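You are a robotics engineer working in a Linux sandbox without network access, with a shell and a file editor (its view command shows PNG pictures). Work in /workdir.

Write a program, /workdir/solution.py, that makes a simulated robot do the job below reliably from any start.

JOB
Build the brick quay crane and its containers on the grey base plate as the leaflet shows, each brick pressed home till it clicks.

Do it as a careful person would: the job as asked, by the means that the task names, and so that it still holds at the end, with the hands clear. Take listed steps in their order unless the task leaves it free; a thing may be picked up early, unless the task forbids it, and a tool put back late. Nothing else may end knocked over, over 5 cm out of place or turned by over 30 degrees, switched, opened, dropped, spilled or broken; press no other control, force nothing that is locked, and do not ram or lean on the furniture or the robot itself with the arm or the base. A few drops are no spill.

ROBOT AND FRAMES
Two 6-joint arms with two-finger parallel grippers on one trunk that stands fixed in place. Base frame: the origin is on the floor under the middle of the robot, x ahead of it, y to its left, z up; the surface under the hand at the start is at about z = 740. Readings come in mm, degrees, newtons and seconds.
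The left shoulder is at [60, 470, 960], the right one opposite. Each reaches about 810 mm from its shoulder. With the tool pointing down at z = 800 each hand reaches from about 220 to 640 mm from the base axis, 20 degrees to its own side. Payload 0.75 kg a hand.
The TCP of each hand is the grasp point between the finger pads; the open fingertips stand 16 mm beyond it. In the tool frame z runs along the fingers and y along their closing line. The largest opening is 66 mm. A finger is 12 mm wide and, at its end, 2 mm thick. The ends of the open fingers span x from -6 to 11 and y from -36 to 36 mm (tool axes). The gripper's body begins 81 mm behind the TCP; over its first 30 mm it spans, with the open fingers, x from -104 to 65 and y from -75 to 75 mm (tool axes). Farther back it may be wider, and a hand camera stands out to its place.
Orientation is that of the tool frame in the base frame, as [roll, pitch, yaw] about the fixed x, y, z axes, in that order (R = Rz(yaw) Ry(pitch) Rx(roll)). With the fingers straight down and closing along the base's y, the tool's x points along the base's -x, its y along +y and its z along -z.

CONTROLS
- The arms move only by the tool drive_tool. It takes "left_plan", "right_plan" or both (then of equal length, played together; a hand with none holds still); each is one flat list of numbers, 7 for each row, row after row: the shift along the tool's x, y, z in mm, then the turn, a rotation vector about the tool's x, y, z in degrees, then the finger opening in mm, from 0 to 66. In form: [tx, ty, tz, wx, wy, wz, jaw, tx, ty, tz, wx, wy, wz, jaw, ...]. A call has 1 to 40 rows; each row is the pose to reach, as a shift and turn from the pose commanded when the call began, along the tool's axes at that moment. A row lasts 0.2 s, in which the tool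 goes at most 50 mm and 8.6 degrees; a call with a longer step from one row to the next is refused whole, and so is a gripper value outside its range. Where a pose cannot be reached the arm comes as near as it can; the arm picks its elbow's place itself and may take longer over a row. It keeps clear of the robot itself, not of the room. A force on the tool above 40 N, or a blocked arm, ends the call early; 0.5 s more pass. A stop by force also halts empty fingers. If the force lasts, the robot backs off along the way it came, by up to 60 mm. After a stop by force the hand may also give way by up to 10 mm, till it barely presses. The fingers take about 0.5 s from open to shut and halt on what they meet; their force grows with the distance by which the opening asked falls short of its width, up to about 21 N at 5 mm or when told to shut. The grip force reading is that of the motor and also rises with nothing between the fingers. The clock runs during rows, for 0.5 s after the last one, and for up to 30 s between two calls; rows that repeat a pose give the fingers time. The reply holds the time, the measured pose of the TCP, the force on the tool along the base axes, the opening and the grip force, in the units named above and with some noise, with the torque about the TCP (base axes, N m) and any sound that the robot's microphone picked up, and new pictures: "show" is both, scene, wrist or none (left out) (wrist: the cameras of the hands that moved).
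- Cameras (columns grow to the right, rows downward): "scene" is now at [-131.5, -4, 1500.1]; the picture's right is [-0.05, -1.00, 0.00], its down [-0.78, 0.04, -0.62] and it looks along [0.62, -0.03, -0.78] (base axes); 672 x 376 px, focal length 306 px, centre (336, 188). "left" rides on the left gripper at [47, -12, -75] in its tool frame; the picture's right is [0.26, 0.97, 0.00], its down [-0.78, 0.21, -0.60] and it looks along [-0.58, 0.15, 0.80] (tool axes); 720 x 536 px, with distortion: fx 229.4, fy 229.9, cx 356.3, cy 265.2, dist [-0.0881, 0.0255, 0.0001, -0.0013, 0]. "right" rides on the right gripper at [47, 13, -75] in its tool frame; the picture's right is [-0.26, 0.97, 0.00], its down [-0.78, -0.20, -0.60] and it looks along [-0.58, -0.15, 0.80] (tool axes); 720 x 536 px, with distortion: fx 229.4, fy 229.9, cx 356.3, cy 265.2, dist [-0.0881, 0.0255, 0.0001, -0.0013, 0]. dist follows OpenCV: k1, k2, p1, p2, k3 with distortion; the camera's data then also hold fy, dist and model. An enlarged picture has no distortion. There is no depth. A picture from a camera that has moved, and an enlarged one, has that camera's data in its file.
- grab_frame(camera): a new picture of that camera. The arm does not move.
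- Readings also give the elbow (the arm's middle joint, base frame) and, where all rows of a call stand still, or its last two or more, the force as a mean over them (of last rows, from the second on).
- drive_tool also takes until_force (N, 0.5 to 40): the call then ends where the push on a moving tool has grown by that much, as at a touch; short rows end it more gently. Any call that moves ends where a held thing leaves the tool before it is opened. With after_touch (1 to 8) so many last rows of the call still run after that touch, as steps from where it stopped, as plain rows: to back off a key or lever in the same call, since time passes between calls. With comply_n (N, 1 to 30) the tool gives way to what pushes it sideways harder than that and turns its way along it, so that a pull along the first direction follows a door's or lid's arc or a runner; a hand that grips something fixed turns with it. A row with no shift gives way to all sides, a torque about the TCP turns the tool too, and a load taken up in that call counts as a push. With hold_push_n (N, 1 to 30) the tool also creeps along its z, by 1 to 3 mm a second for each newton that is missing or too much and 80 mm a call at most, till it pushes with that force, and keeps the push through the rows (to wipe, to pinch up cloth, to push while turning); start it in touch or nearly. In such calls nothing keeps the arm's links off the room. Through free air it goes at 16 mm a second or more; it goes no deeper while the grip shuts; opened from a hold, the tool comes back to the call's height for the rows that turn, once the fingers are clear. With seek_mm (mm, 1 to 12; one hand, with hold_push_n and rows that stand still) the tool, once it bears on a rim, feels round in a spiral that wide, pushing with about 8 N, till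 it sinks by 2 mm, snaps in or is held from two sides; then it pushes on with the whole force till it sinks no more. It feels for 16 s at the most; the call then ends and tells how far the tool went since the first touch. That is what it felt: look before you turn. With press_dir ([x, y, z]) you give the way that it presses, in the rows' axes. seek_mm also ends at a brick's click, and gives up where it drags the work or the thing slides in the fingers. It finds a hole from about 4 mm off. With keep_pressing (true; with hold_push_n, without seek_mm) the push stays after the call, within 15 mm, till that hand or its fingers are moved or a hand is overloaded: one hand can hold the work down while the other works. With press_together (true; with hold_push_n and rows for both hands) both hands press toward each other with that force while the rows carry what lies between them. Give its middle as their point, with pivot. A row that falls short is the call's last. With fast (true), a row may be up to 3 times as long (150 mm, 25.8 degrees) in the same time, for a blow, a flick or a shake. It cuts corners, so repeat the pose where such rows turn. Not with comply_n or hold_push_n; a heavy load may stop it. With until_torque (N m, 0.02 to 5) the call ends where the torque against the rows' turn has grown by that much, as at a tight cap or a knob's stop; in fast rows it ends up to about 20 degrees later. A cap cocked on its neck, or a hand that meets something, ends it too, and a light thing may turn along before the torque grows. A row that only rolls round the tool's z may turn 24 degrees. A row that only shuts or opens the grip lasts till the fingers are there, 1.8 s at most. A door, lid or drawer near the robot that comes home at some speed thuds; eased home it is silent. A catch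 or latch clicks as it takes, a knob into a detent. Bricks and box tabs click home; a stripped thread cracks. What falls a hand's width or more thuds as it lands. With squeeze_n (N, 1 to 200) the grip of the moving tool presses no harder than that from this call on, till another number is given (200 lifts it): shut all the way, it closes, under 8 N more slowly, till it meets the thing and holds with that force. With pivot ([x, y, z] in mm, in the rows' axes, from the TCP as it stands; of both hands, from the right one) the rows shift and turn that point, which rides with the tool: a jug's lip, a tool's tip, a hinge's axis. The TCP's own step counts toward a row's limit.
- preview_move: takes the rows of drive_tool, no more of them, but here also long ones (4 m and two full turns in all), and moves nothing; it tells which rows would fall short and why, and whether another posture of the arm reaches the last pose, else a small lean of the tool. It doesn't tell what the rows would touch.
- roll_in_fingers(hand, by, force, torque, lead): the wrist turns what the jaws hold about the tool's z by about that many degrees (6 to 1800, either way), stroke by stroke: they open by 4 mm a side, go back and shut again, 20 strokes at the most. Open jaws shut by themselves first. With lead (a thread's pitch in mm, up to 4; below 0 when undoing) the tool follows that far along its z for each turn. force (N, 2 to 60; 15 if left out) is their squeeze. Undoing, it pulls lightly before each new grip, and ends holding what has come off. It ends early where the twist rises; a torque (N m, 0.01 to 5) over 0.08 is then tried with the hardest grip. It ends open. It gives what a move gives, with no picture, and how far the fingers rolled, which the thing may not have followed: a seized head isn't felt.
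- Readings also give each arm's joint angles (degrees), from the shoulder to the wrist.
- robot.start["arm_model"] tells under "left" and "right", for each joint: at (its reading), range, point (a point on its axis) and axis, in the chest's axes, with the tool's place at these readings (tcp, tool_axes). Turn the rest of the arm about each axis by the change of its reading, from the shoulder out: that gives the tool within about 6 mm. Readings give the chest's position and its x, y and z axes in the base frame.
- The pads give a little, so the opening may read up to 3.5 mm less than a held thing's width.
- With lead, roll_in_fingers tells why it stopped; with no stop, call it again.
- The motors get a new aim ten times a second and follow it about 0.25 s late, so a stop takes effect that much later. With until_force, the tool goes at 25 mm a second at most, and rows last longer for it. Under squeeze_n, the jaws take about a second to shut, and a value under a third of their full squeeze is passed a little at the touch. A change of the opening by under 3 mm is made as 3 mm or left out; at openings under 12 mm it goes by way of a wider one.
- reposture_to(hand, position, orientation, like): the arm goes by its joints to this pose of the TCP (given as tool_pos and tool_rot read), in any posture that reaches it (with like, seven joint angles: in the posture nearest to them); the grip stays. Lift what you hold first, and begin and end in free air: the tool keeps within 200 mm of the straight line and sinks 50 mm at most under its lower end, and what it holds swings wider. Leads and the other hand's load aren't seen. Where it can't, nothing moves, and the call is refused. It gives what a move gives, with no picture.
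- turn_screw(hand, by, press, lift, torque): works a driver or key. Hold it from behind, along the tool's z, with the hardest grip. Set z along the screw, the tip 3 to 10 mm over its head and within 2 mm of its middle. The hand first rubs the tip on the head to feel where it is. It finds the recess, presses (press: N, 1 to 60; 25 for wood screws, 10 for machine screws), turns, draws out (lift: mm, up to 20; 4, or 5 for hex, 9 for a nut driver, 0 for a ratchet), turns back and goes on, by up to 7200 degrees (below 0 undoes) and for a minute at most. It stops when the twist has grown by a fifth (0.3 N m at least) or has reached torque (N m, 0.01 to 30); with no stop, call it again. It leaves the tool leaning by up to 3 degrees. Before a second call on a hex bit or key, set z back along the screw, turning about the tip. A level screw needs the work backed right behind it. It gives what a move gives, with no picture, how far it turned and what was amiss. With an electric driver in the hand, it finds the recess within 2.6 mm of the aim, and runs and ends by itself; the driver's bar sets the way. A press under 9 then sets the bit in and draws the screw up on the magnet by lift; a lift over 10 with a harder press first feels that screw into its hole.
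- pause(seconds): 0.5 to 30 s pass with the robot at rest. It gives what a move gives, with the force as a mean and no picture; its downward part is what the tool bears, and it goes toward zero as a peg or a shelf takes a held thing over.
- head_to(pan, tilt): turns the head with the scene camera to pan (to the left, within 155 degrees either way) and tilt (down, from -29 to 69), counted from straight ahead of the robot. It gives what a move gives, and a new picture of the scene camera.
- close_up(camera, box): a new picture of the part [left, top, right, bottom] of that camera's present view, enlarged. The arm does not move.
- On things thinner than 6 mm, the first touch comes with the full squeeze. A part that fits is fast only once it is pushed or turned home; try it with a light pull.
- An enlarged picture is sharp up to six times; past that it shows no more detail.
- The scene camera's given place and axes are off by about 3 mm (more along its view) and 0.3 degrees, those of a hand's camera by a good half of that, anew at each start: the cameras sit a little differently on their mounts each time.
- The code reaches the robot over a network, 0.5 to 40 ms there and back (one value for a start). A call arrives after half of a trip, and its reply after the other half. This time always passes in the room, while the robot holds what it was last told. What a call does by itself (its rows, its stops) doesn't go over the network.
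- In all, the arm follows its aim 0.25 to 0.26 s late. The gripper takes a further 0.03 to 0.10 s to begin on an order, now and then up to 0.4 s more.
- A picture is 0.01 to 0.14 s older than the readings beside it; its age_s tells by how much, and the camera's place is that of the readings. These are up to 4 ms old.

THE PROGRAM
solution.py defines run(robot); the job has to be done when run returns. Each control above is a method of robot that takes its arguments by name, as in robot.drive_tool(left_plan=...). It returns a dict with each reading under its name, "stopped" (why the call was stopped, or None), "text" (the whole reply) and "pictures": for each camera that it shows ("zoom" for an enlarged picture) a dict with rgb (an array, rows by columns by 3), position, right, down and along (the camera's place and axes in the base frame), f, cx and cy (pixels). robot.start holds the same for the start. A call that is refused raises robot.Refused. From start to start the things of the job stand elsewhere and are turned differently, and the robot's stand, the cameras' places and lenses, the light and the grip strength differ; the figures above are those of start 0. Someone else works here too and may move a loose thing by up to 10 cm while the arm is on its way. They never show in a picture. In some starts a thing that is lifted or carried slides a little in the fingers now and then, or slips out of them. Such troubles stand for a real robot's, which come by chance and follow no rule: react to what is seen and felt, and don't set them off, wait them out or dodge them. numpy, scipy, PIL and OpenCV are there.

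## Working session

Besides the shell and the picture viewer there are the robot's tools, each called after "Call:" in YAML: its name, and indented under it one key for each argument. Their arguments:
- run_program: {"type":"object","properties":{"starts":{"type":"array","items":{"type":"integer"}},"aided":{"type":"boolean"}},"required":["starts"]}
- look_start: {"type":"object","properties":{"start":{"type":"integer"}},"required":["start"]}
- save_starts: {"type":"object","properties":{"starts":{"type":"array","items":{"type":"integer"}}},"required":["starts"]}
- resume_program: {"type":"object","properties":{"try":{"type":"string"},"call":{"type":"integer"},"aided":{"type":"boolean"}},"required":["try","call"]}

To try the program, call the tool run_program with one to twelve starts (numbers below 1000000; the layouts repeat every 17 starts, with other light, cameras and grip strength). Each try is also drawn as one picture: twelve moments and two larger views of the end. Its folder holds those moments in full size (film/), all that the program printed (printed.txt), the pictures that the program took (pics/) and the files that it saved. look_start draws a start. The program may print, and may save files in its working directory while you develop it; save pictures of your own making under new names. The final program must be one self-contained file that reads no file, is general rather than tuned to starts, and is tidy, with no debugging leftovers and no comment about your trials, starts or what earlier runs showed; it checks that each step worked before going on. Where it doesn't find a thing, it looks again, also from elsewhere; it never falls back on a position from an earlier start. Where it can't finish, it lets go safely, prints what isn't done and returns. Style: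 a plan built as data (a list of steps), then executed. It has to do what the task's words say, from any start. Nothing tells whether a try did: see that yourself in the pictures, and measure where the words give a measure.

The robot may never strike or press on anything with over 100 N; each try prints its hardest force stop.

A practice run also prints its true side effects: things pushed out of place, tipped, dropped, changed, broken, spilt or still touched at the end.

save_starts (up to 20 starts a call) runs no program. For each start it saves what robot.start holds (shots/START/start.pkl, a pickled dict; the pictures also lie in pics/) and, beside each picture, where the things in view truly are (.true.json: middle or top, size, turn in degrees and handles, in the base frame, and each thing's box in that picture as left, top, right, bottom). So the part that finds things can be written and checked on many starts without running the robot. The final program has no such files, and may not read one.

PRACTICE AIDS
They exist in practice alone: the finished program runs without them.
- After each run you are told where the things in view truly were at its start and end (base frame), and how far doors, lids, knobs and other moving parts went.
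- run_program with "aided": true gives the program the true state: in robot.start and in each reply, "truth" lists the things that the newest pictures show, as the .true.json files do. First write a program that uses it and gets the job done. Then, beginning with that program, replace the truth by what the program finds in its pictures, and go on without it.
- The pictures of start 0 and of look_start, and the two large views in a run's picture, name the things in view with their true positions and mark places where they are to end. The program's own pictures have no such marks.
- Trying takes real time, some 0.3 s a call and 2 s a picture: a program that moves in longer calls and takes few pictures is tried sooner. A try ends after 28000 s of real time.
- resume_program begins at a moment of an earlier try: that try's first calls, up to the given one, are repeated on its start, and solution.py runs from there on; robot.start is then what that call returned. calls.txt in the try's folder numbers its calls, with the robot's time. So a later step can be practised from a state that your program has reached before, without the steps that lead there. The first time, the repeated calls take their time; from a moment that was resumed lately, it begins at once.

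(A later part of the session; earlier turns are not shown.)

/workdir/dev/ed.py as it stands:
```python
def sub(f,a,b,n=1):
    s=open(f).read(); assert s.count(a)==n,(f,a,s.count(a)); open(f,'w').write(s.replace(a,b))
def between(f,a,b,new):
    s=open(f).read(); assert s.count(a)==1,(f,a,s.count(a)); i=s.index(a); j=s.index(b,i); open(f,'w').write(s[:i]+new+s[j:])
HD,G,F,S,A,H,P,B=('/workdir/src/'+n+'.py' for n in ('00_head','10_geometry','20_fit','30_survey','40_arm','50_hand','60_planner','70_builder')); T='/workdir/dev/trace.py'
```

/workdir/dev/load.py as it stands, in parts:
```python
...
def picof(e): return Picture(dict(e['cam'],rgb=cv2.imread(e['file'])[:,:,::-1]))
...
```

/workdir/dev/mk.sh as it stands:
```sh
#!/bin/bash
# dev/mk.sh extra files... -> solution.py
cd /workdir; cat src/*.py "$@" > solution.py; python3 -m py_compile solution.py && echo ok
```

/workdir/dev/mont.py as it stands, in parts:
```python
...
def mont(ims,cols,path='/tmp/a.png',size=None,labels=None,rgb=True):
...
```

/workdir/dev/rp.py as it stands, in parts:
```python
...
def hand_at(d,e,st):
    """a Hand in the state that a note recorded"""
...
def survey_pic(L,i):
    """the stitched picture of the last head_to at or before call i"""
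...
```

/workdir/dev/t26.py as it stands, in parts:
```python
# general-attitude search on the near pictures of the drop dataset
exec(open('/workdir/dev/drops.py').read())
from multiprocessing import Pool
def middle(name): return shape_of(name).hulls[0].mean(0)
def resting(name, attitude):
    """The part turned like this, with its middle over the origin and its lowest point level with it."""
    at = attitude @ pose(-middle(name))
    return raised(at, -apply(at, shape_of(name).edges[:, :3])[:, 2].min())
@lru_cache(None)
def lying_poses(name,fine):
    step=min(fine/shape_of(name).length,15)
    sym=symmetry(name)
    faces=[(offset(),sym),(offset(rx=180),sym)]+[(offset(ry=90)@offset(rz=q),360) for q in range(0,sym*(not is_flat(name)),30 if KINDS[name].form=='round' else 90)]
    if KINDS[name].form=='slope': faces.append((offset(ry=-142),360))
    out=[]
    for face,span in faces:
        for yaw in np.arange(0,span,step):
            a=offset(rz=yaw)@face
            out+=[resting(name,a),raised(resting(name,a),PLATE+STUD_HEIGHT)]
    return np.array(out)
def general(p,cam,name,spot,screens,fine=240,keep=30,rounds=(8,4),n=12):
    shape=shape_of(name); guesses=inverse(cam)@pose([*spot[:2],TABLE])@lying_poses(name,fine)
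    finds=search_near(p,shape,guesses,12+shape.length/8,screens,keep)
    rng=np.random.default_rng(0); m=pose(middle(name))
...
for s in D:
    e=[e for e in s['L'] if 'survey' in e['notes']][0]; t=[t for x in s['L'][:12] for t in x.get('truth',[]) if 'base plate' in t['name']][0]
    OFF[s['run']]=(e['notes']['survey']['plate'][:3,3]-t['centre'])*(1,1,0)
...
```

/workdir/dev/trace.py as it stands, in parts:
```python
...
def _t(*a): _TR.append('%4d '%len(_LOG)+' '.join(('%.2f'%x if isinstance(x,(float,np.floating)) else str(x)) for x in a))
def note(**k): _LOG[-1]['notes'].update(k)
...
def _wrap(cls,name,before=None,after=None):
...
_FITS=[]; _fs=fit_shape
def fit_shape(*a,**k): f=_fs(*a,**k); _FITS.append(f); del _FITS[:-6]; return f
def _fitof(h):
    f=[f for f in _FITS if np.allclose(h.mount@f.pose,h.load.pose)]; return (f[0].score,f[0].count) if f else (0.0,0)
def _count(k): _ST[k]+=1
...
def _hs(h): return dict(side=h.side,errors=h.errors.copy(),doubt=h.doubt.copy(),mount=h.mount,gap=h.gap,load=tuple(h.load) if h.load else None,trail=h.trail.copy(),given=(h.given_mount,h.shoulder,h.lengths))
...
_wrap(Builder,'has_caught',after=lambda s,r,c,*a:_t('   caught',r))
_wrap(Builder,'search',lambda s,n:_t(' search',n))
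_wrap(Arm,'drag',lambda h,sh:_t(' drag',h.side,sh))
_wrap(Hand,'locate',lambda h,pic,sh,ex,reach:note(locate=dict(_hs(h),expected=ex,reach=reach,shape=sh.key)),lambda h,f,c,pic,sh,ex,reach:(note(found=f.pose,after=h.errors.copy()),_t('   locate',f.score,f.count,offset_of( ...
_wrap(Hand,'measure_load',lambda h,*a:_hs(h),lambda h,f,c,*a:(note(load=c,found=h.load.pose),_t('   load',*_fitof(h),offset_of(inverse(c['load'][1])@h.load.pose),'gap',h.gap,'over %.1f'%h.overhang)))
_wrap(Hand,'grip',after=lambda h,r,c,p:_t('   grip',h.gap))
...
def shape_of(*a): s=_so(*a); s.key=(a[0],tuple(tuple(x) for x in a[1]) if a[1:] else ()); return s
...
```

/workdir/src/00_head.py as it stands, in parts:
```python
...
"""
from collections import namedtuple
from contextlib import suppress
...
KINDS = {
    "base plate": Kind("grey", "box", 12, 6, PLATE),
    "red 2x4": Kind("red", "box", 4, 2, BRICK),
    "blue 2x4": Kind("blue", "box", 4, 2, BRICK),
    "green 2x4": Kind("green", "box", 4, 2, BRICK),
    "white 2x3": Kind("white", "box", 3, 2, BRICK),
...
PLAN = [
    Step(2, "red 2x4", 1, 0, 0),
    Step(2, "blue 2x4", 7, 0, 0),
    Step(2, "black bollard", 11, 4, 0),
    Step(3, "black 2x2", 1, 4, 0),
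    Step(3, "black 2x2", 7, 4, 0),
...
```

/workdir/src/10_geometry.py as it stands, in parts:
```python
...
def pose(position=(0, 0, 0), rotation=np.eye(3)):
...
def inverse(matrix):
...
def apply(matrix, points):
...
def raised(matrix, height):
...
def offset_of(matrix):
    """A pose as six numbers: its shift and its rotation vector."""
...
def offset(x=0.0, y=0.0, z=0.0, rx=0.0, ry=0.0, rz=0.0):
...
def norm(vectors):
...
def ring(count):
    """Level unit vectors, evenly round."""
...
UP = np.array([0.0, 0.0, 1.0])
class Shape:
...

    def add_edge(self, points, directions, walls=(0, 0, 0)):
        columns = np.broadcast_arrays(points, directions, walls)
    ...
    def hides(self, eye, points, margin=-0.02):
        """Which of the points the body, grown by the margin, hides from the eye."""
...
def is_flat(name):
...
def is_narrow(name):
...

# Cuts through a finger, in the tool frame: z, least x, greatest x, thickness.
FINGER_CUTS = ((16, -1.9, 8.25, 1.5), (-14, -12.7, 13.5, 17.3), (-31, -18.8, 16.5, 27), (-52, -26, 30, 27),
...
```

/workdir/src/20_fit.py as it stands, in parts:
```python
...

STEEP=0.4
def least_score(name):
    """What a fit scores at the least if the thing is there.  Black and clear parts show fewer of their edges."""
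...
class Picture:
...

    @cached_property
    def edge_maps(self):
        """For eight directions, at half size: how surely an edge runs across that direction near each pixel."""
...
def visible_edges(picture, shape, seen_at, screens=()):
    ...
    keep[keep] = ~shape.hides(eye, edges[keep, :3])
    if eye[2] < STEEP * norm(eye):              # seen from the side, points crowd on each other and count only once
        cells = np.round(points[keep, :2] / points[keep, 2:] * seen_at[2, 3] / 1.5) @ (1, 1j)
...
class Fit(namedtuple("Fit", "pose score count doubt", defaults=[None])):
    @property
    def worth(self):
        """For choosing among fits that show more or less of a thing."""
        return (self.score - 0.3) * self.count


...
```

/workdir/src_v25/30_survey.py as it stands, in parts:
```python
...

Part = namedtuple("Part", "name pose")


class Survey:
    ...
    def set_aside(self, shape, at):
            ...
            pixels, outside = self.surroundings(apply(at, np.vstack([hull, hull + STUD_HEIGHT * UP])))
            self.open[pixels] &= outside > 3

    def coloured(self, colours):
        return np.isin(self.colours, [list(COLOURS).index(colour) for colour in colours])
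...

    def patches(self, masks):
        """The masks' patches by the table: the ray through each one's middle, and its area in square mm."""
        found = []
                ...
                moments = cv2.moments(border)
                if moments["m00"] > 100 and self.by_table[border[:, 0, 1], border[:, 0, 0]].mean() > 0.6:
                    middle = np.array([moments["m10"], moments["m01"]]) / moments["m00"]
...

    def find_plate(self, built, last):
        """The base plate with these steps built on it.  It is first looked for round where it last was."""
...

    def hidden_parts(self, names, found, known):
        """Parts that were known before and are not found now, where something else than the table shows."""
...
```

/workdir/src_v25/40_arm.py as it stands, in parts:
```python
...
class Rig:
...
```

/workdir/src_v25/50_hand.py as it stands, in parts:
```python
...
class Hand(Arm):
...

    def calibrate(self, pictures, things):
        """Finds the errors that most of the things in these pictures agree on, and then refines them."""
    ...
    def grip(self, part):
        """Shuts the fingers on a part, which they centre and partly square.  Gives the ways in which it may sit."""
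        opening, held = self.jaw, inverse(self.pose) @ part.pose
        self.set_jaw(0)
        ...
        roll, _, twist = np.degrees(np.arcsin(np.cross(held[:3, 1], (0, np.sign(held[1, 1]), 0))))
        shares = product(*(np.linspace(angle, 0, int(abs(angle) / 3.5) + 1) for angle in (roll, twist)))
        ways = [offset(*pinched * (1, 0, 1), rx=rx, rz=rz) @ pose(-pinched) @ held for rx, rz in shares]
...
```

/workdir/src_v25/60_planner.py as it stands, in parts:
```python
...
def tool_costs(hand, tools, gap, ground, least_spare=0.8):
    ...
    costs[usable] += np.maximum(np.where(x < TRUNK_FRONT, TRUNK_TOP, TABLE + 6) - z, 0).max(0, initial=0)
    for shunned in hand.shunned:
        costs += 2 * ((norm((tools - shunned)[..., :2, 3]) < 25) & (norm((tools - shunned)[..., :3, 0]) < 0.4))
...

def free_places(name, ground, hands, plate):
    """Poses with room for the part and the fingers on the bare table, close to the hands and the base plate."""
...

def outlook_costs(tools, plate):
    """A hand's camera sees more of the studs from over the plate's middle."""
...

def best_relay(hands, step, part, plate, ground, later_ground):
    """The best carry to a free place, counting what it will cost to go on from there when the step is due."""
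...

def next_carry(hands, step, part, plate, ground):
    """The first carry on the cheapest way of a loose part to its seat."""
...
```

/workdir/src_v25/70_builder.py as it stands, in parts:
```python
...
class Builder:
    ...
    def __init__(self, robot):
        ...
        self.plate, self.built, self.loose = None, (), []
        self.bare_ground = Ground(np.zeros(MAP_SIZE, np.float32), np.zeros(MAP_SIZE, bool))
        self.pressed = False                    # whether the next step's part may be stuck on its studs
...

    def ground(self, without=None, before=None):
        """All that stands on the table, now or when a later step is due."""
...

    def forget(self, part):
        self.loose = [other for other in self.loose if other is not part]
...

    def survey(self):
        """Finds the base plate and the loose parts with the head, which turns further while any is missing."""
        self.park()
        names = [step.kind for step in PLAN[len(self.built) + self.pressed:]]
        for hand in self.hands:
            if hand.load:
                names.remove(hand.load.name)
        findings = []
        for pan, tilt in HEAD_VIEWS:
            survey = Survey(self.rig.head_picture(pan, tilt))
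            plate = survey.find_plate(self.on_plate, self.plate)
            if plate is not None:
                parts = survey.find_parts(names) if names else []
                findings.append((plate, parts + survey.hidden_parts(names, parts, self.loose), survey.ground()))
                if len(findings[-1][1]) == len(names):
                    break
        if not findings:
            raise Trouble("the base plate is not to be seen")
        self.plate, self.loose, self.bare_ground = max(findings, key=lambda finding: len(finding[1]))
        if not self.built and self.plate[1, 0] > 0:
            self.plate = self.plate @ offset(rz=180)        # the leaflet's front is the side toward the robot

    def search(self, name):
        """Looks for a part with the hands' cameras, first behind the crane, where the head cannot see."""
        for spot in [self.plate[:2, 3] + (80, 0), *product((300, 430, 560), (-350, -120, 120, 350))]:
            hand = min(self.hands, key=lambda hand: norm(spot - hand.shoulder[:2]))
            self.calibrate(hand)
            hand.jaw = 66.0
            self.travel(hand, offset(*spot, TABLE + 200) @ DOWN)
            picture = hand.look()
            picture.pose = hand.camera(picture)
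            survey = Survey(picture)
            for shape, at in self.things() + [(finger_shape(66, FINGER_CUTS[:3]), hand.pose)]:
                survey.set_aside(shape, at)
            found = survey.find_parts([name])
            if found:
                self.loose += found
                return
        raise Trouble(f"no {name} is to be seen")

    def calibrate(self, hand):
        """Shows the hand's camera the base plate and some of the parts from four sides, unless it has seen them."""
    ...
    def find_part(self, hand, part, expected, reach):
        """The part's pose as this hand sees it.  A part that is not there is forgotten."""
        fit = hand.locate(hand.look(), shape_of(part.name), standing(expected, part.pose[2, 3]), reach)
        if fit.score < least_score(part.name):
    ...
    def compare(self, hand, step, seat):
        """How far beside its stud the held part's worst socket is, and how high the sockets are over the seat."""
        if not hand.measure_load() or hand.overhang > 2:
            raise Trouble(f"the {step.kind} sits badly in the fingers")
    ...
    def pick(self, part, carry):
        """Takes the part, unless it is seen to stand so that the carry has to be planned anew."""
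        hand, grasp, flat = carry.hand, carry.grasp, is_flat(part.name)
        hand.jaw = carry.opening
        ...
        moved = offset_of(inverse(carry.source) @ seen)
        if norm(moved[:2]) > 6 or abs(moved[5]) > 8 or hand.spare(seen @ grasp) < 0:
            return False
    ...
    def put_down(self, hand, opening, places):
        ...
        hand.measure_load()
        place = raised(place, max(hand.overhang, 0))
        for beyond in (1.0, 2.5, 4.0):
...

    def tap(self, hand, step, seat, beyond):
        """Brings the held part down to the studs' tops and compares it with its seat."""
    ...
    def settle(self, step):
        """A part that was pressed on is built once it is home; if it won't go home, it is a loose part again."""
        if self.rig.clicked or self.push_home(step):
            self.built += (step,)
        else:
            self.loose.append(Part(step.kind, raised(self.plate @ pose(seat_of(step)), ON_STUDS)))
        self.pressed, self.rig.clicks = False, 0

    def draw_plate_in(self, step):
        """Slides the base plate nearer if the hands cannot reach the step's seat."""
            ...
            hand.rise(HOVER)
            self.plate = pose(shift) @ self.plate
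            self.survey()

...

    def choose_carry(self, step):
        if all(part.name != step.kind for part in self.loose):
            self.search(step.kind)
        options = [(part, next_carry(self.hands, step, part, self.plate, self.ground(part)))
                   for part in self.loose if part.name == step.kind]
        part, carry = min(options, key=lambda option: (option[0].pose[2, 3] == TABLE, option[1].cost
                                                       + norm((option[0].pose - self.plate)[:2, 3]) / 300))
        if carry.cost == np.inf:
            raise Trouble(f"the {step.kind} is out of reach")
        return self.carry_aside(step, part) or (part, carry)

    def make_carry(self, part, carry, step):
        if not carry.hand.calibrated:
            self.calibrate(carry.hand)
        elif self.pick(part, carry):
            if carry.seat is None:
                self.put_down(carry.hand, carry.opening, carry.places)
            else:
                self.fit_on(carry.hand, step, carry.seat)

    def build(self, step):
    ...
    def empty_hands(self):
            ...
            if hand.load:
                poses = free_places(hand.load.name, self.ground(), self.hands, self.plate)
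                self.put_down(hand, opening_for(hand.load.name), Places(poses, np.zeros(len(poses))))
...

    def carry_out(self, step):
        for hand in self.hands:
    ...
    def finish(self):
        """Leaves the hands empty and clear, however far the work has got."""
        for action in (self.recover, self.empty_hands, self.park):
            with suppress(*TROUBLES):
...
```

View /tmp/a.png

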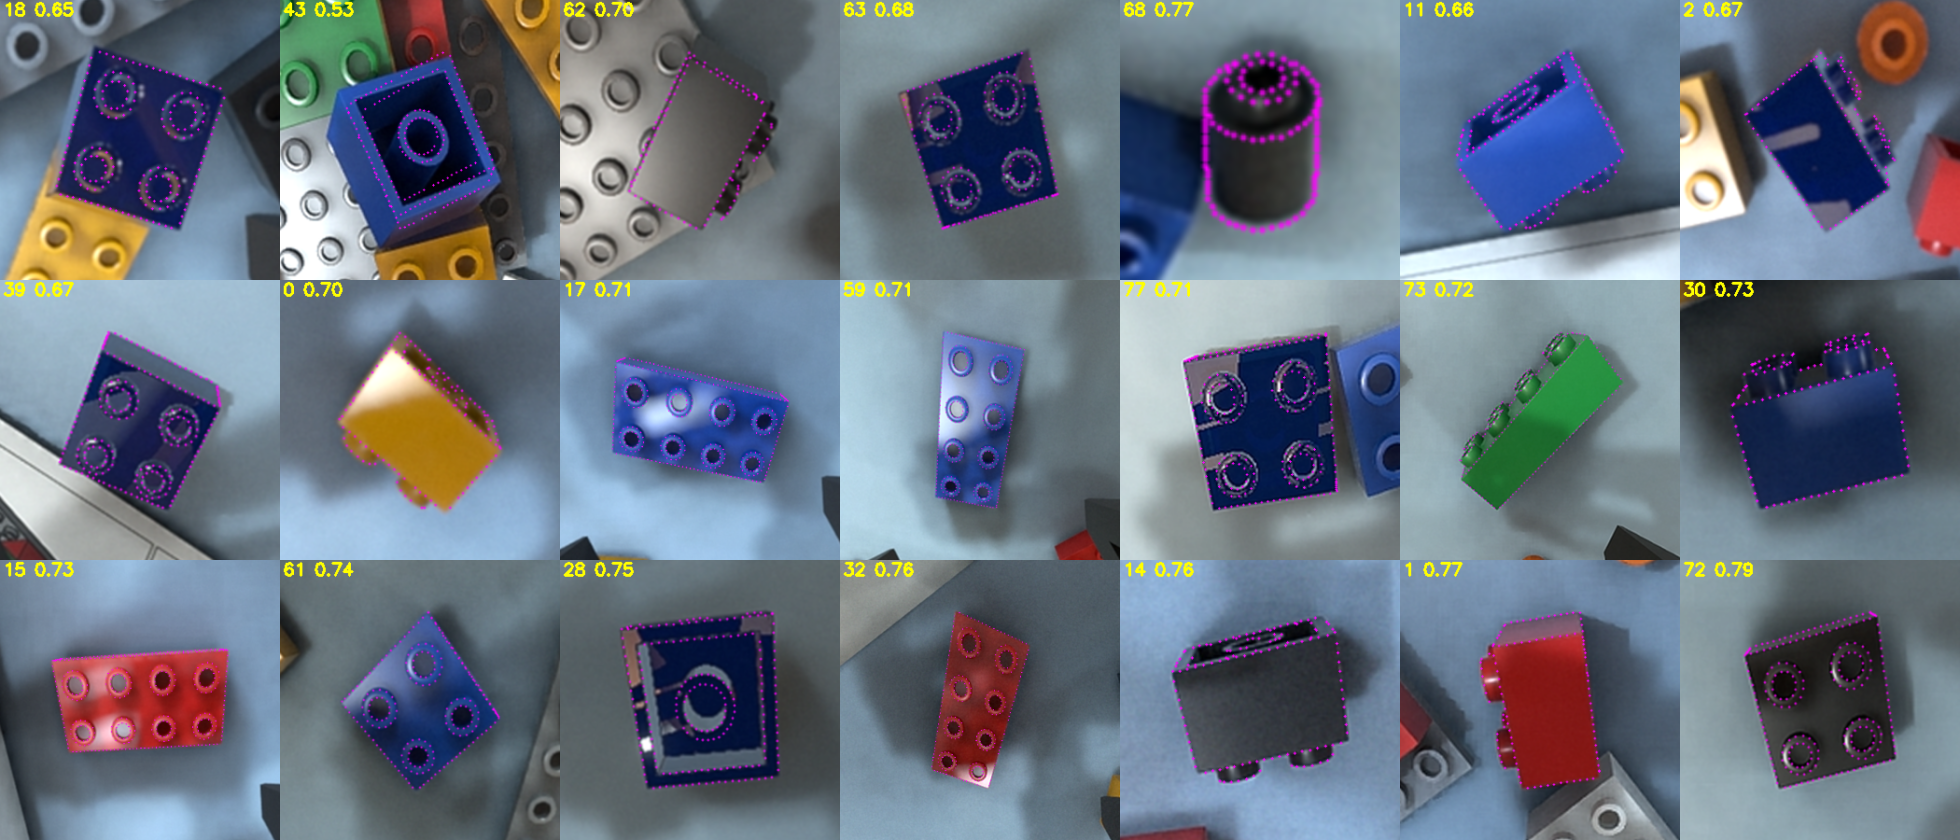

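```bash
cd /workdir && cat > /tmp/e.py <<'EOF'
exec(open('/workdir/dev/ed.py').read())
sub(HD,'from collections import namedtuple','from collections import Counter, namedtuple')
# ---- geometry
sub(G,'''    def add_edge(self, points''','''    @property
    def middle(self):
        return self.hulls[0].mean(0)

    def add_edge(self, points''')
sub(G,'''# Cuts through a finger''','''def resting(name, attitude):
    """The part turned like this, with its middle over the origin and its lowest point level with the origin."""
    shape = shape_of(name)
    centred = attitude @ pose(-shape.middle)
    return raised(centred, -apply(centred, shape.edges[:, :3])[:, 2].min())


@lru_cache(maxsize=None)
def lying_poses(name):
    """The ways in which a part can lie on a level face; the first is upright."""
    form, period = KINDS[name].form, symmetry(name)
    sides = [offset(ry=90) @ offset(rz=spin) for spin in range(0, period, 30 if form == "round" else 90)]
    sides = [] if is_flat(name) else sides + [offset(ry=-142)] * (form == "slope")
    faces = [(pose(), period), (offset(rx=180), period)] + [(side, 360) for side in sides]
    step = min(240 / shape_of(name).length, 15)
    return np.array([resting(name, offset(rz=yaw) @ face) for face, span in faces for yaw in np.arange(0, span, step)])


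# Cuts through a finger''')
# ---- fit
sub(F,'STEEP=0.4\n','')
sub(F,'if eye[2] < STEEP * norm(eye):              #','if eye[2] < 0.4 * norm(eye):                #')
s=open(F).read().rstrip('\n')+'''


def fit_lying(picture, name, floors, screens):
    """Fits a part that lies in any way near one of these level poses: flat on a face, unless it is clearly aslant."""
    shape, widths, fits = shape_of(name), (5, 3, 2, 1.2), []
    guesses = (floors[:, None] @ lying_poses(name)).reshape(-1, 4, 4)
    for found in search_near(picture, shape, guesses, 10 + shape.length / 5, screens, keep=30):
        upward = np.abs(floors[0, :3, 2] @ found.pose[:3, :3])
        fits.append(fit_shape(picture, shape, found.pose, screens, widths, 0.5 + 8 * np.r_[1 - upward, upward]))
    flat = max(fits, key=lambda fit: fit.worth)
    for angle in (16, 10, 5):
        tilts = [offset(*shape.middle, *angle * axis) @ pose(-shape.middle) for axis in (*np.eye(3), *-np.eye(3))]
        fits += [fit_shape(picture, shape, fit.pose @ tilt, screens, widths, (4, 4, 4, 12, 12, 12))
                 for fit in sorted(fits, key=lambda fit: -fit.worth)[:4] for tilt in tilts]
    free = max(fits, key=lambda fit: fit.worth)
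    return free if free.worth > flat.worth + 0.07 * free.count else flat


'''
open(F,'w').write(s)
# ---- survey
sub(S,'''Part = namedtuple("Part", "name pose")
''','''class Part(namedtuple("Part", "name pose")):
    @property
    def stands(self):
        """Whether the part is upright on the table.  Any other loose part is a stray."""
        return self.pose[2, 3] == TABLE
''')
sub(S,'''            self.open[pixels] &= outside > 3
''','''            self.open[pixels] &= outside > 3
            self.colours[pixels] *= outside > 3
''')
sub(S,'''    def patches(self, masks):
        """The masks' patches by the table: the ray through each one's middle, and its area in square mm."""''','''    def patches(self, masks, by_table=0.6):
        """The patches with this share of their border by the table: a ray through each, and its area in square mm."""''')
sub(S,'border[:, 0, 0]].mean() > 0.6:','border[:, 0, 0]].mean() >= by_table:')
sub(S,'''    def hidden_parts(self''','''    def leads(self, name):
        """Rays to all that has about the part's colour and size."""
        colour = KINDS[name].colour
        masks = [self.coloured(colours) for colours in ([colour], *FAMILIES) if colour in colours]
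        return [ray for ray, area in self.patches(masks, 0) if looks_as_large(name, area, 2)]

    def hidden_parts(self''')
# ---- hand
sub(H,'''    def calibrate(self, pictures, things):''','''    def locate_stray(self, picture, shape, expected, reach):
        guess, screens = inverse(self.camera(picture)) @ expected, self.screens()
        level_axes = np.argsort(np.abs(expected[2, :3]))[:2]
        fits = [fit_shape(picture, shape, found.pose, screens, (6, 4, 2.5, 1.5), (2, 2, 2, 4, 4, 4))
                for found in search_near(picture, shape, [guess], reach + 3, screens, 4, level_axes)]
        fit = max(fits, key=lambda fit: fit.worth, default=Fit(guess, 0.0, 0))
        return fit._replace(pose=self.camera(picture) @ fit.pose)

    def make_out(self, name, spots):
        """Enlarges the view of some spots, which lie behind one another, and fits a part that lies on one of them."""
        sight = apply(inverse(self.pose @ self.mount), spots[0])
        half = self.lens.size / 2 * min(self.lens.f / (2.4 * sight[2]), 1)
        middle = np.clip(self.lens.project(sight), half, self.lens.size - half)
        picture = self.look(np.r_[middle - half, middle + half])
        camera = self.camera(picture)
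        fit = fit_lying(picture, name, inverse(camera) @ np.array([*map(pose, spots)]), self.screens())
        return fit._replace(pose=camera @ fit.pose)

    def calibrate(self, pictures, things):''')
between(H,'''        opening, held = self.jaw, inverse(self.pose) @ part.pose''','''        shares = product(''','''        shape, opening, held = shape_of(part.name), self.jaw, inverse(self.pose) @ part.pose
        closing = held[1, :3]
        across = closing * ((1, 1, 0) if KINDS[part.name].form == "round" else abs(closing) == abs(closing).max())
        across /= norm(across)
        self.set_jaw(0)
        if not np.ptp(shape.hulls[0] @ across) - 4 < self.gap < opening - 5:
            self.set_jaw(opening)
            raise Trouble(f"the fingers did not get hold of the {part.name}")
        pads = apply(inverse(held), TIP - 6 * UP)
        pinched = apply(held, pads - (pads - shape.middle) @ across * across)
        roll, _, twist = np.degrees(np.arcsin(np.cross(held[:3, :3] @ across, (0, 1, 0))))
''')
between(H,'''    @property
    def overhang(self):''','''\n\n\n''','''    def lowest_point(self, load_at):
        """How high the lowest point of the fingers is when the held part has this pose."""
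        return apply(load_at @ inverse(self.load.pose), hand_points(round(self.gap), 0))[:, 2].min()''')
# ---- planner
sub(P,'''    for shunned in hand.shunned:''','''    costs[usable] += np.maximum(TABLE - 1 - carried(hand_points(gap, 0), tools[usable])[..., 2], 0).max(1)
    for shunned in hand.shunned:''')
sub(P,'''def free_places(name''','''def stray_picks(hand, part, ground):
    """The best ways to take a stray by its middle, from any side."""
    shape, picks = shape_of(part.name), []
    sides = [pose(), offset(rz=90), offset(rx=90)]
    sides = [offset(rz=twist) for twist in range(0, 180, 15)] if KINDS[part.name].form == "round" else sides
    leans = np.array([offset(ry=lean) @ offset(rz=flip) @ DOWN for lean, flip in product(range(0, 360, 5), (0, 180))])
    for side, beyond in product(sides, (-1, 2, 5)):
        span = round(np.ptp(shape.edges[:, :3] @ side[:3, 1]))
        if span < 52:
            grasps = pose(shape.middle) @ side @ leans @ offset(-PAD_X, 0, beyond - TIP_Z)
            tools = part.pose @ grasps
            costs = np.max([tool_costs(hand, tools, gap, ground) for gap in (span, span + 14)], axis=0)
            costs += (6 * tools[:, 2, 1]) ** 2 + (2 + 2 * tools[:, 2, 2]) ** 2 + (5 - beyond) / 4
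            picks += [Carry(cost, hand, part.pose.copy(), grasp, span + 14) for cost, grasp in zip(costs, grasps)]
    return sorted(picks, key=lambda pick: pick.cost)[:120]


def free_places(name''')
sub(P,'''def outlook_costs(''','''def righting_places(name, ground, hands, plate):
    """Free places for a part that is held in any way.  They cost the less, the easier it is to get upright from there.

    A flat part does not stand on its edge, so it is let go leaning to its foot's side.
    """
    spots = free_places(name, ground, hands, plate)
    on_edge = raised(resting(name, offset(ry=68)), 12) if is_flat(name) else resting(name, offset(ry=90))
    ways = [offset(rz=yaw) @ way for yaw in range(0, 360, max(symmetry(name), 90))
            for way in (pose(), on_edge, resting(name, offset(rx=90)), resting(name, offset(rx=180)))]
    poses = (spots[:, None] @ np.array(ways)).reshape(-1, 4, 4)
    grasps, leans, _ = grasps_of(name, 0.0, 42, 0)
    onward = [best_picks(hand, name, poses, grasps[leans == lean], opening_for(name), ground)[0].min(1) + lean / 8
              for hand, lean in product(hands, (0, 42))]
    cramped = np.maximum(60 - ground.room[ground.cells(poses[:, :3, 3])], 0) / 40
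    return Places(poses, np.minimum(np.min(onward, axis=0), 12) + cramped)


def outlook_costs(''')
between(P,'def best_relay(','def next_carry(','''def best_move(name, picks, places, ground):
    """The best carry from one of the picks to one of the places."""
    best = Carry(np.inf)
    for pick in sorted(picks, key=lambda pick: pick.cost):
        if RELAY_COST + pick.cost + places.costs.min(initial=np.inf) < best.cost:
            cost, _ = best_place(pick.hand, name, pick.grasp, pick.opening, places, ground)
            move = pick._replace(cost=RELAY_COST + pick.cost + cost, places=places)
            best = min(best, move, key=lambda carry: carry.cost)
    return best


def best_relay(hands, step, part, plate, ground, later_ground):
    """The best carry to a free place, counting what it will cost to go on from there when the step is due."""
    poses = free_places(part.name, later_ground, hands, plate)
    onward = [carry.cost for carry in last_carries(hands, step, poses, plate, later_ground)]
    places = Places(poses, np.minimum(onward, 10 + norm((poses - plate)[:, :2, 3]) / 100))
    return best_move(part.name, [pick for hand in hands for pick in loose_picks(hand, part, ground)], places, ground)


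def best_righting(hands, part, plate, ground):
    """The best carry that stands a stray upright on the table, or at least brings it nearer to that."""
    places = righting_places(part.name, ground, hands, plate)
    return best_move(part.name, [pick for hand in hands for pick in stray_picks(hand, part, ground)], places, ground)


''')
# ---- builder
between(B,'    def ground(self, without=None, before=None):','    def forget(self, part):','''    def crane(self, steps):
        return [Part("base plate", self.plate)] + [Part(step.kind, self.plate @ pose(seat_of(step))) for step in steps]

    def ground(self, without=None, before=None):
        """All that stands on the table, now or when a later step is due."""
        crane = [] if self.plate is None else self.crane(PLAN[:PLAN.index(before)] if before else self.on_plate)
        return self.bare_ground.with_parts(crane + [part for part in self.loose if part is not without])

    def landmarks(self):
        plate = shape_of("base plate", self.on_plate), standing(self.plate)
        return [plate] + [(shape_of(part.name), part.pose) for part in self.loose if part.stands]

    def wanted(self, but=()):
        """The names of the parts that ought to lie loose, without these."""
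        names = Counter(step.kind for step in PLAN[len(self.built) + self.pressed:])
        names -= Counter(part.name for part in (*but, *(hand.load for hand in self.hands if hand.load)))
        return list(names.elements())

''')
between(B,'    def survey(self):','    def calibrate(self, hand):','''    def survey(self):
        """Finds the base plate and the loose parts with the head, which turns further while any is missing.

        Gives the parts that have turned up in new places.
        """
        self.park()
        names, known, first, findings = self.wanted(), self.loose, self.plate is None, []
        for pan, tilt in HEAD_VIEWS:
            view = Survey(self.rig.head_picture(pan, tilt))
            plate = view.find_plate(self.on_plate, self.plate)
            if plate is not None:
                parts = view.find_parts(names) if names else []
                findings.append((plate, parts + view.hidden_parts(names, parts, known), view))
                if len(findings[-1][1]) == len(names):
                    break
        if not findings:
            raise Trouble("the base plate is not to be seen")
        self.plate, self.loose, self.head_view = max(findings, key=lambda finding: len(finding[1]))
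        self.bare_ground = self.head_view.ground()
        if not self.built and self.plate[1, 0] > 0:
            self.plate = self.plate @ offset(rz=180)        # the leaflet's front is the side toward the robot
        return [part for part in self.loose if not first and not any(
            other.name == part.name and other.stands == part.stands and norm((other.pose - part.pose)[:3, 3]) < 10
            for other in known)]

    def inspect(self, spot, name):
        """Looks round a spot with a hand's camera for a part that may lie in any way, also on other parts."""
        hand = min(self.hands, key=lambda hand: norm(spot - hand.shoulder[:2]) - 150 * (hand in self.at_work))
        self.calibrate(hand)
        hand.jaw = 66.0
        self.travel(hand, offset(np.clip(spot[0] + 30, 370, 560), spot[1], TABLE + 200) @ DOWN)
        picture = hand.look()
        picture.pose = hand.camera(picture)
        view, (plate, *parts) = Survey(picture), self.crane(self.on_plate) + self.loose
        view.set_aside(finger_shape(66, FINGER_CUTS[:4]), hand.pose)
        for part in parts:
            view.set_aside(shape_of(part.name), part.pose)
        leads = view.leads(name)
        view.set_aside(shape_of(plate.name), plate.pose)
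        known = Ground(0 * self.bare_ground.heights, self.bare_ground.table).with_parts([plate] + parts)
        for ray in sorted(leads, key=lambda ray: norm(on_level(picture.pose, ray, TABLE)[:2] - spot)):
            if spots := known.floors(picture.pose, ray, shape_of(name).length / 2):
                fit = hand.make_out(name, spots)
                apart = known.depth(apply(fit.pose, [shape_of(name).middle])) < 2
                if apart and fit.count > 50 and view.likeness(name, fit) > least_score(name) + 0.07:
                    upright = fit.pose[2, 3] < TABLE + 3 and fit.pose[2, 2] > 0.998
                    self.loose.append(Part(name, standing(fit.pose) if upright else fit.pose))
                    self.head_view.set_aside(shape_of(name), fit.pose)
                    self.bare_ground = self.head_view.ground()
                    return

    def search(self, doubtful):
        """Looks closely at these parts, which may have toppled, and all over the table for any that is missing."""
        for part in doubtful:
            self.forget(part)
        spots = [self.plate[:2, 3] + shift for shift in ((0, 0), (110, 0))]
        spots += sorted(np.array([*product((340, 530), range(-450, 451, 180))]), key=lambda spot: norm(spot - spots[0]))
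        for spot in [part.pose[:2, 3] for part in doubtful] + spots:
            for name in self.wanted(but=self.loose):
                self.inspect(spot, name)
        self.loose += [part for part in doubtful if part.name in self.wanted(but=self.loose)]

''')
sub(B,'self.things()','self.landmarks()',2)
sub(B,'''        self.bare_ground = Ground(np.zeros(MAP_SIZE''','''        self.head_view = None
        self.bare_ground = Ground(np.zeros(MAP_SIZE''')
between(B,'''        fit = hand.locate(hand.look(), shape_of(part.name), standing(expected, part.pose[2, 3]), reach)''','''    def find_plate(self''','''        locate, expected = (hand.locate, standing(expected)) if part.stands else (hand.locate_stray, expected)
        fit = locate(hand.look(), shape_of(part.name), expected, reach)
        if fit.score < least_score(part.name):
            self.forget(part)
            raise Trouble(f"the {part.name} is not where it was")
        part.pose[:] = standing(fit.pose) if part.stands else fit.pose
        return pose(fit.pose[:3, 3], expected[:3, :3]) if is_narrow(part.name) and part.stands else fit.pose

''')
sub(B,'hand, grasp, flat = carry.hand, carry.grasp, is_flat(part.name)','hand, grasp, flat = carry.hand, carry.grasp, is_flat(part.name) and part.stands')
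sub(B,'if norm(moved[:2]) > 6 or abs(moved[5]) > 8 or','if norm(moved[:3]) > 6 or norm(moved[3:]) > 8 or')
sub(B,'hand.overhang > 2:','hand.lowest_point(pose()) < -2:')
between(B,'''        place = raised(place, max(hand.overhang, 0))''','''    def tap(self''','''        aim = raised(place, max(TABLE - hand.lowest_point(place), 0))
        for beyond in (1.0, 2.5, 4.0):
            hand.descend(aim @ inverse(hand.load.pose), beyond)
            landed = hand.pose @ hand.load.pose
            if landed[2, 3] < aim[2, 3] + 1.5 * beyond:
                break
        else:
            raise Trouble(f"something lies where the {name} was to be put down")
        hand.release(opening)
        self.loose.append(Part(name, standing(landed) if Part(name, place).stands else landed))
        hand.rise(HOVER)

''')
between(B,'''        """A part that was pressed on is built once it is home''','''    def draw_plate_in(''','''        """A part that was pressed on is built once it is home; if it won't go home, it is a loose part again."""
        home = self.rig.clicked or self.push_home(step)
        self.pressed, self.rig.clicks = False, 0
        if not home:
            raise Trouble(f"the {step.kind} has not gone home")
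        self.built += (step,)

''')
between(B,'''    def choose_carry(self, step):''','''    def make_carry(''','''    def choose_carry(self, step):
        """The part that is to be taken next, and its carry.  Strays come first, as they may be in the way."""
        options = [(part, best_righting(self.hands, part, self.plate, self.ground(part)))
                   for part in self.loose if not part.stands]
        options = options or [(part, next_carry(self.hands, step, part, self.plate, self.ground(part)))
                              for part in self.loose if part.name == step.kind]
        if not options:
            raise Trouble(f"no {step.kind} is to be seen")
        part, carry = min(options, key=lambda option: option[1].cost + norm((option[0].pose - self.plate)[:2, 3]) / 300)
        if carry.cost == np.inf:
            raise Trouble(f"the {part.name} is out of reach")
        return part.stands and self.carry_aside(step, part) or (part, carry)

''')
sub(B,'''                self.put_down(carry.hand, carry.opening, carry.places)
''','''                self.put_down(carry.hand, carry.opening, carry.places)
                if not part.stands:
                    self.search(self.loose[-1:])
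''')
between(B,'''                poses = free_places(hand.load.name''','''    def carry_out(self''','''                self.put_down(hand, 0, righting_places(hand.load.name, self.ground(), self.hands, self.plate))

    def back_off(self):
        """Lets go of a part that may be stuck on its studs, and lifts the hands."""
        self.pressed |= self.rig.clicked
        for hand in self.at_work:
            if hand.load and (self.pressed or hand.gap < 8):
                hand.release(opening_for(hand.load.name) - 4)
            hand.rise(40)

    def recover(self):
        """Gets the hands clear and empty, and looks at everything anew."""
        self.back_off()
        moved = self.survey()
        self.empty_hands()
        self.search(moved)

''')
sub(B,'(self.recover, self.empty_hands, self.park)','(self.back_off, self.empty_hands, self.survey, self.empty_hands, self.park)')
sub(B,'''            self.plate = pose(shift) @ self.plate
            self.survey()''','''            self.plate = pose(shift) @ self.plate
            self.search(self.survey())''')
sub(S,'''    @cached_property
    def room(self):''','''    def floors(self, camera, ray, reach):
        """Spots on the table, or on what stands on it, where a part that is seen along this ray may rest."""
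        around, spots = np.vstack([share * reach * ring(16) for share in (0, 0.4, 0.7, 1)]), []
        for level in np.unique(np.round(self.heights)):
            spot = on_level(camera, ray, TABLE + level + 12) - 12 * UP
            by_table = self.table[self.cells(spot + (reach + 25) * ring(16))].mean() > 0.3
            if by_table and (np.abs(self.heights[self.cells(spot + around)] - level) <= 0.5).any():
                spots.append(spot)
        return spots

    @cached_property
    def room(self):''')
sub(T,"'over %.1f'%h.overhang","'over %.1f'%-h.lowest_point(pose())")
sub(T,"_wrap(Builder,'search',lambda s,n:_t(' search',n))","""def _tilt(m): return np.degrees(np.arccos(np.clip(m[2,2],-1,1)))
def _state(s): return dict(built=len(s.built),on=len(s.on_plate),plate=s.plate,loose=[(p.name,p.pose.copy()) for p in s.loose],hands=[_hs(h) for h in s.hands])
_wrap(Builder,'search',lambda s,d:_t(' search',[p.name for p in d],'missing',s.wanted(s.loose)))
_wrap(Builder,'inspect',lambda s,spot,n:(_t(' inspect',n,spot),len(s.loose))[1],lambda s,r,c,spot,n:_t(' inspected',*([s.loose[-1].stands,s.loose[-1].pose[:3,3],'tilt',_tilt(s.loose[-1].pose)] if len(s.loose)>c else ['-'])))
_wrap(Survey,'leads',lambda v,n:note(leads=dict(_state(_B[0]),name=n)),lambda v,r,c,n:_t('  leads',len(r)))
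_wrap(Hand,'make_out',after=lambda h,f,c,n,spots:(note(locate=dict(_hs(h),expected=f.pose,reach=0,shape=(n,()),spots=spots),found=f.pose,after=h.errors.copy()),_t('   make_out',f.score,f.count,f.pose[:3,3],'tilt',_tilt(f.pose),'levels',len(spots))))
_wrap(Hand,'locate_stray',lambda h,pic,sh,ex,reach:note(locate=dict(_hs(h),expected=ex,reach=reach,shape=sh.key)),lambda h,f,c,pic,sh,ex,reach:(note(found=f.pose,after=h.errors.copy()),_t('   stray',f.score,f.count,offset_of(inverse(ex)@f.pose))))""")
sub(T,"f=[f for f in _FITS if","f=[f for f in _FITS[::-1] if"); sub(T,"del _FITS[:-6]","del _FITS[:-40]")
EOF
python3 /tmp/e.py; python3 dev/lint.py; dev/mk.sh dev/trace.py
cat > dev/t27.py <<'EOF'
# leads in the far pictures of the drop dataset
exec(open('/workdir/dev/drops.py').read())
GR={}
for s in D:
    if s['run'] not in GR:
        e=[e for e in s['L'] if 'survey' in e['notes']][0]; v=Survey(survey_pic(s['L'],e['i'])); N=e['notes']['survey']
        v.set_aside(shape_of('base plate'),N['plate'])
        for n,p in N['loose']: v.set_aside(shape_of(n),p)
        GR[s['run']]=v.ground()
ims=[]; tot=miss=0; false=[]
for s in D:
    e=s['far']; h=hand_at(s['run'],e,e['notes']['far']); p=picof(e); h.exact=p.pose@inverse(h.given_mount); p.pose=h.camera(p); v=Survey(p)
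    parts=[Part(st.kind,s['plate']@pose(seat_of(st))) for st in PLAN[:s['built']]]+[Part(*x) for x in s['loose']]
    v.set_aside(finger_shape(66,FINGER_CUTS[:4]),h.pose)
    for q in parts: v.set_aside(shape_of(q.name),q.pose)
    known=Ground(0*GR[s['run']].heights,GR[s['run']].table).with_parts([Part('base plate',s['plate'])]+parts)
    leads=[r for r in v.leads(s['name']) if known.floors(p.pose,r,shape_of(s['name']).length/2)]
    c=np.array(s['truth']['centre']); vis=s['known'] and p.shows(v.pixels_of(c),20) and not finger_shape(66).hides(h.mount[:3,3],apply(inverse(h.pose),[c]),4)[0]
    d=[norm(on_level(p.pose,r,c[2])-c) for r in leads]; false.append(len(leads))
    im=p.rgb.copy(); im[v.open]=im[v.open]*.6+np.array([(0,0,0),(40,40,40),(0,100,100),(100,100,100),(100,0,100),(0,50,100),(0,0,100),(0,100,0),(100,0,0),(100,50,0),(100,100,0)])[v.colours[v.open]]
    for r in leads: cv2.circle(im,tuple(np.int32(p.project(r))),8,(255,255,0),2)
    cv2.putText(im,'%d %s'%(s['k'],s['name']),(3,24),0,.9,(255,255,0),2)
    if vis:
        tot+=1
        if min(d,default=99)>12+shape_of(s['name']).length/8: miss+=1; print('missed',s['k'],s['name'],np.round(d)); ims.append(im); continue
    if len(leads)>3: ims.append(im)
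print(tot,miss,np.bincount(false)); mont(ims[:12],4,size=(480,357))
EOF
time python3 dev/t27.py
```

```text
blank runs [] lines 1997
ok
missed 9 blue 2x2 []
missed 14 black 2x2 []
missed 17 blue 2x4 []
missed 43 blue 2x2 [32.]
missed 48 yellow 2x2 [54.]
missed 56 yellow 2x2 []
missed 57 red 2x2 []
missed 61 blue 2x2 []
missed 62 black 2x2 [171.]
missed 63 clear 2x2 []
missed 71 red 2x4 [142.]
missed 79 yellow beam [ 41. 245.]
missed 82 white 2x3 [329.  21.]
52 13 [18 41 12  6  2  1  2  1  1]
real	0m45.748s
user	0m44.319s
sys	0m1.951s
```

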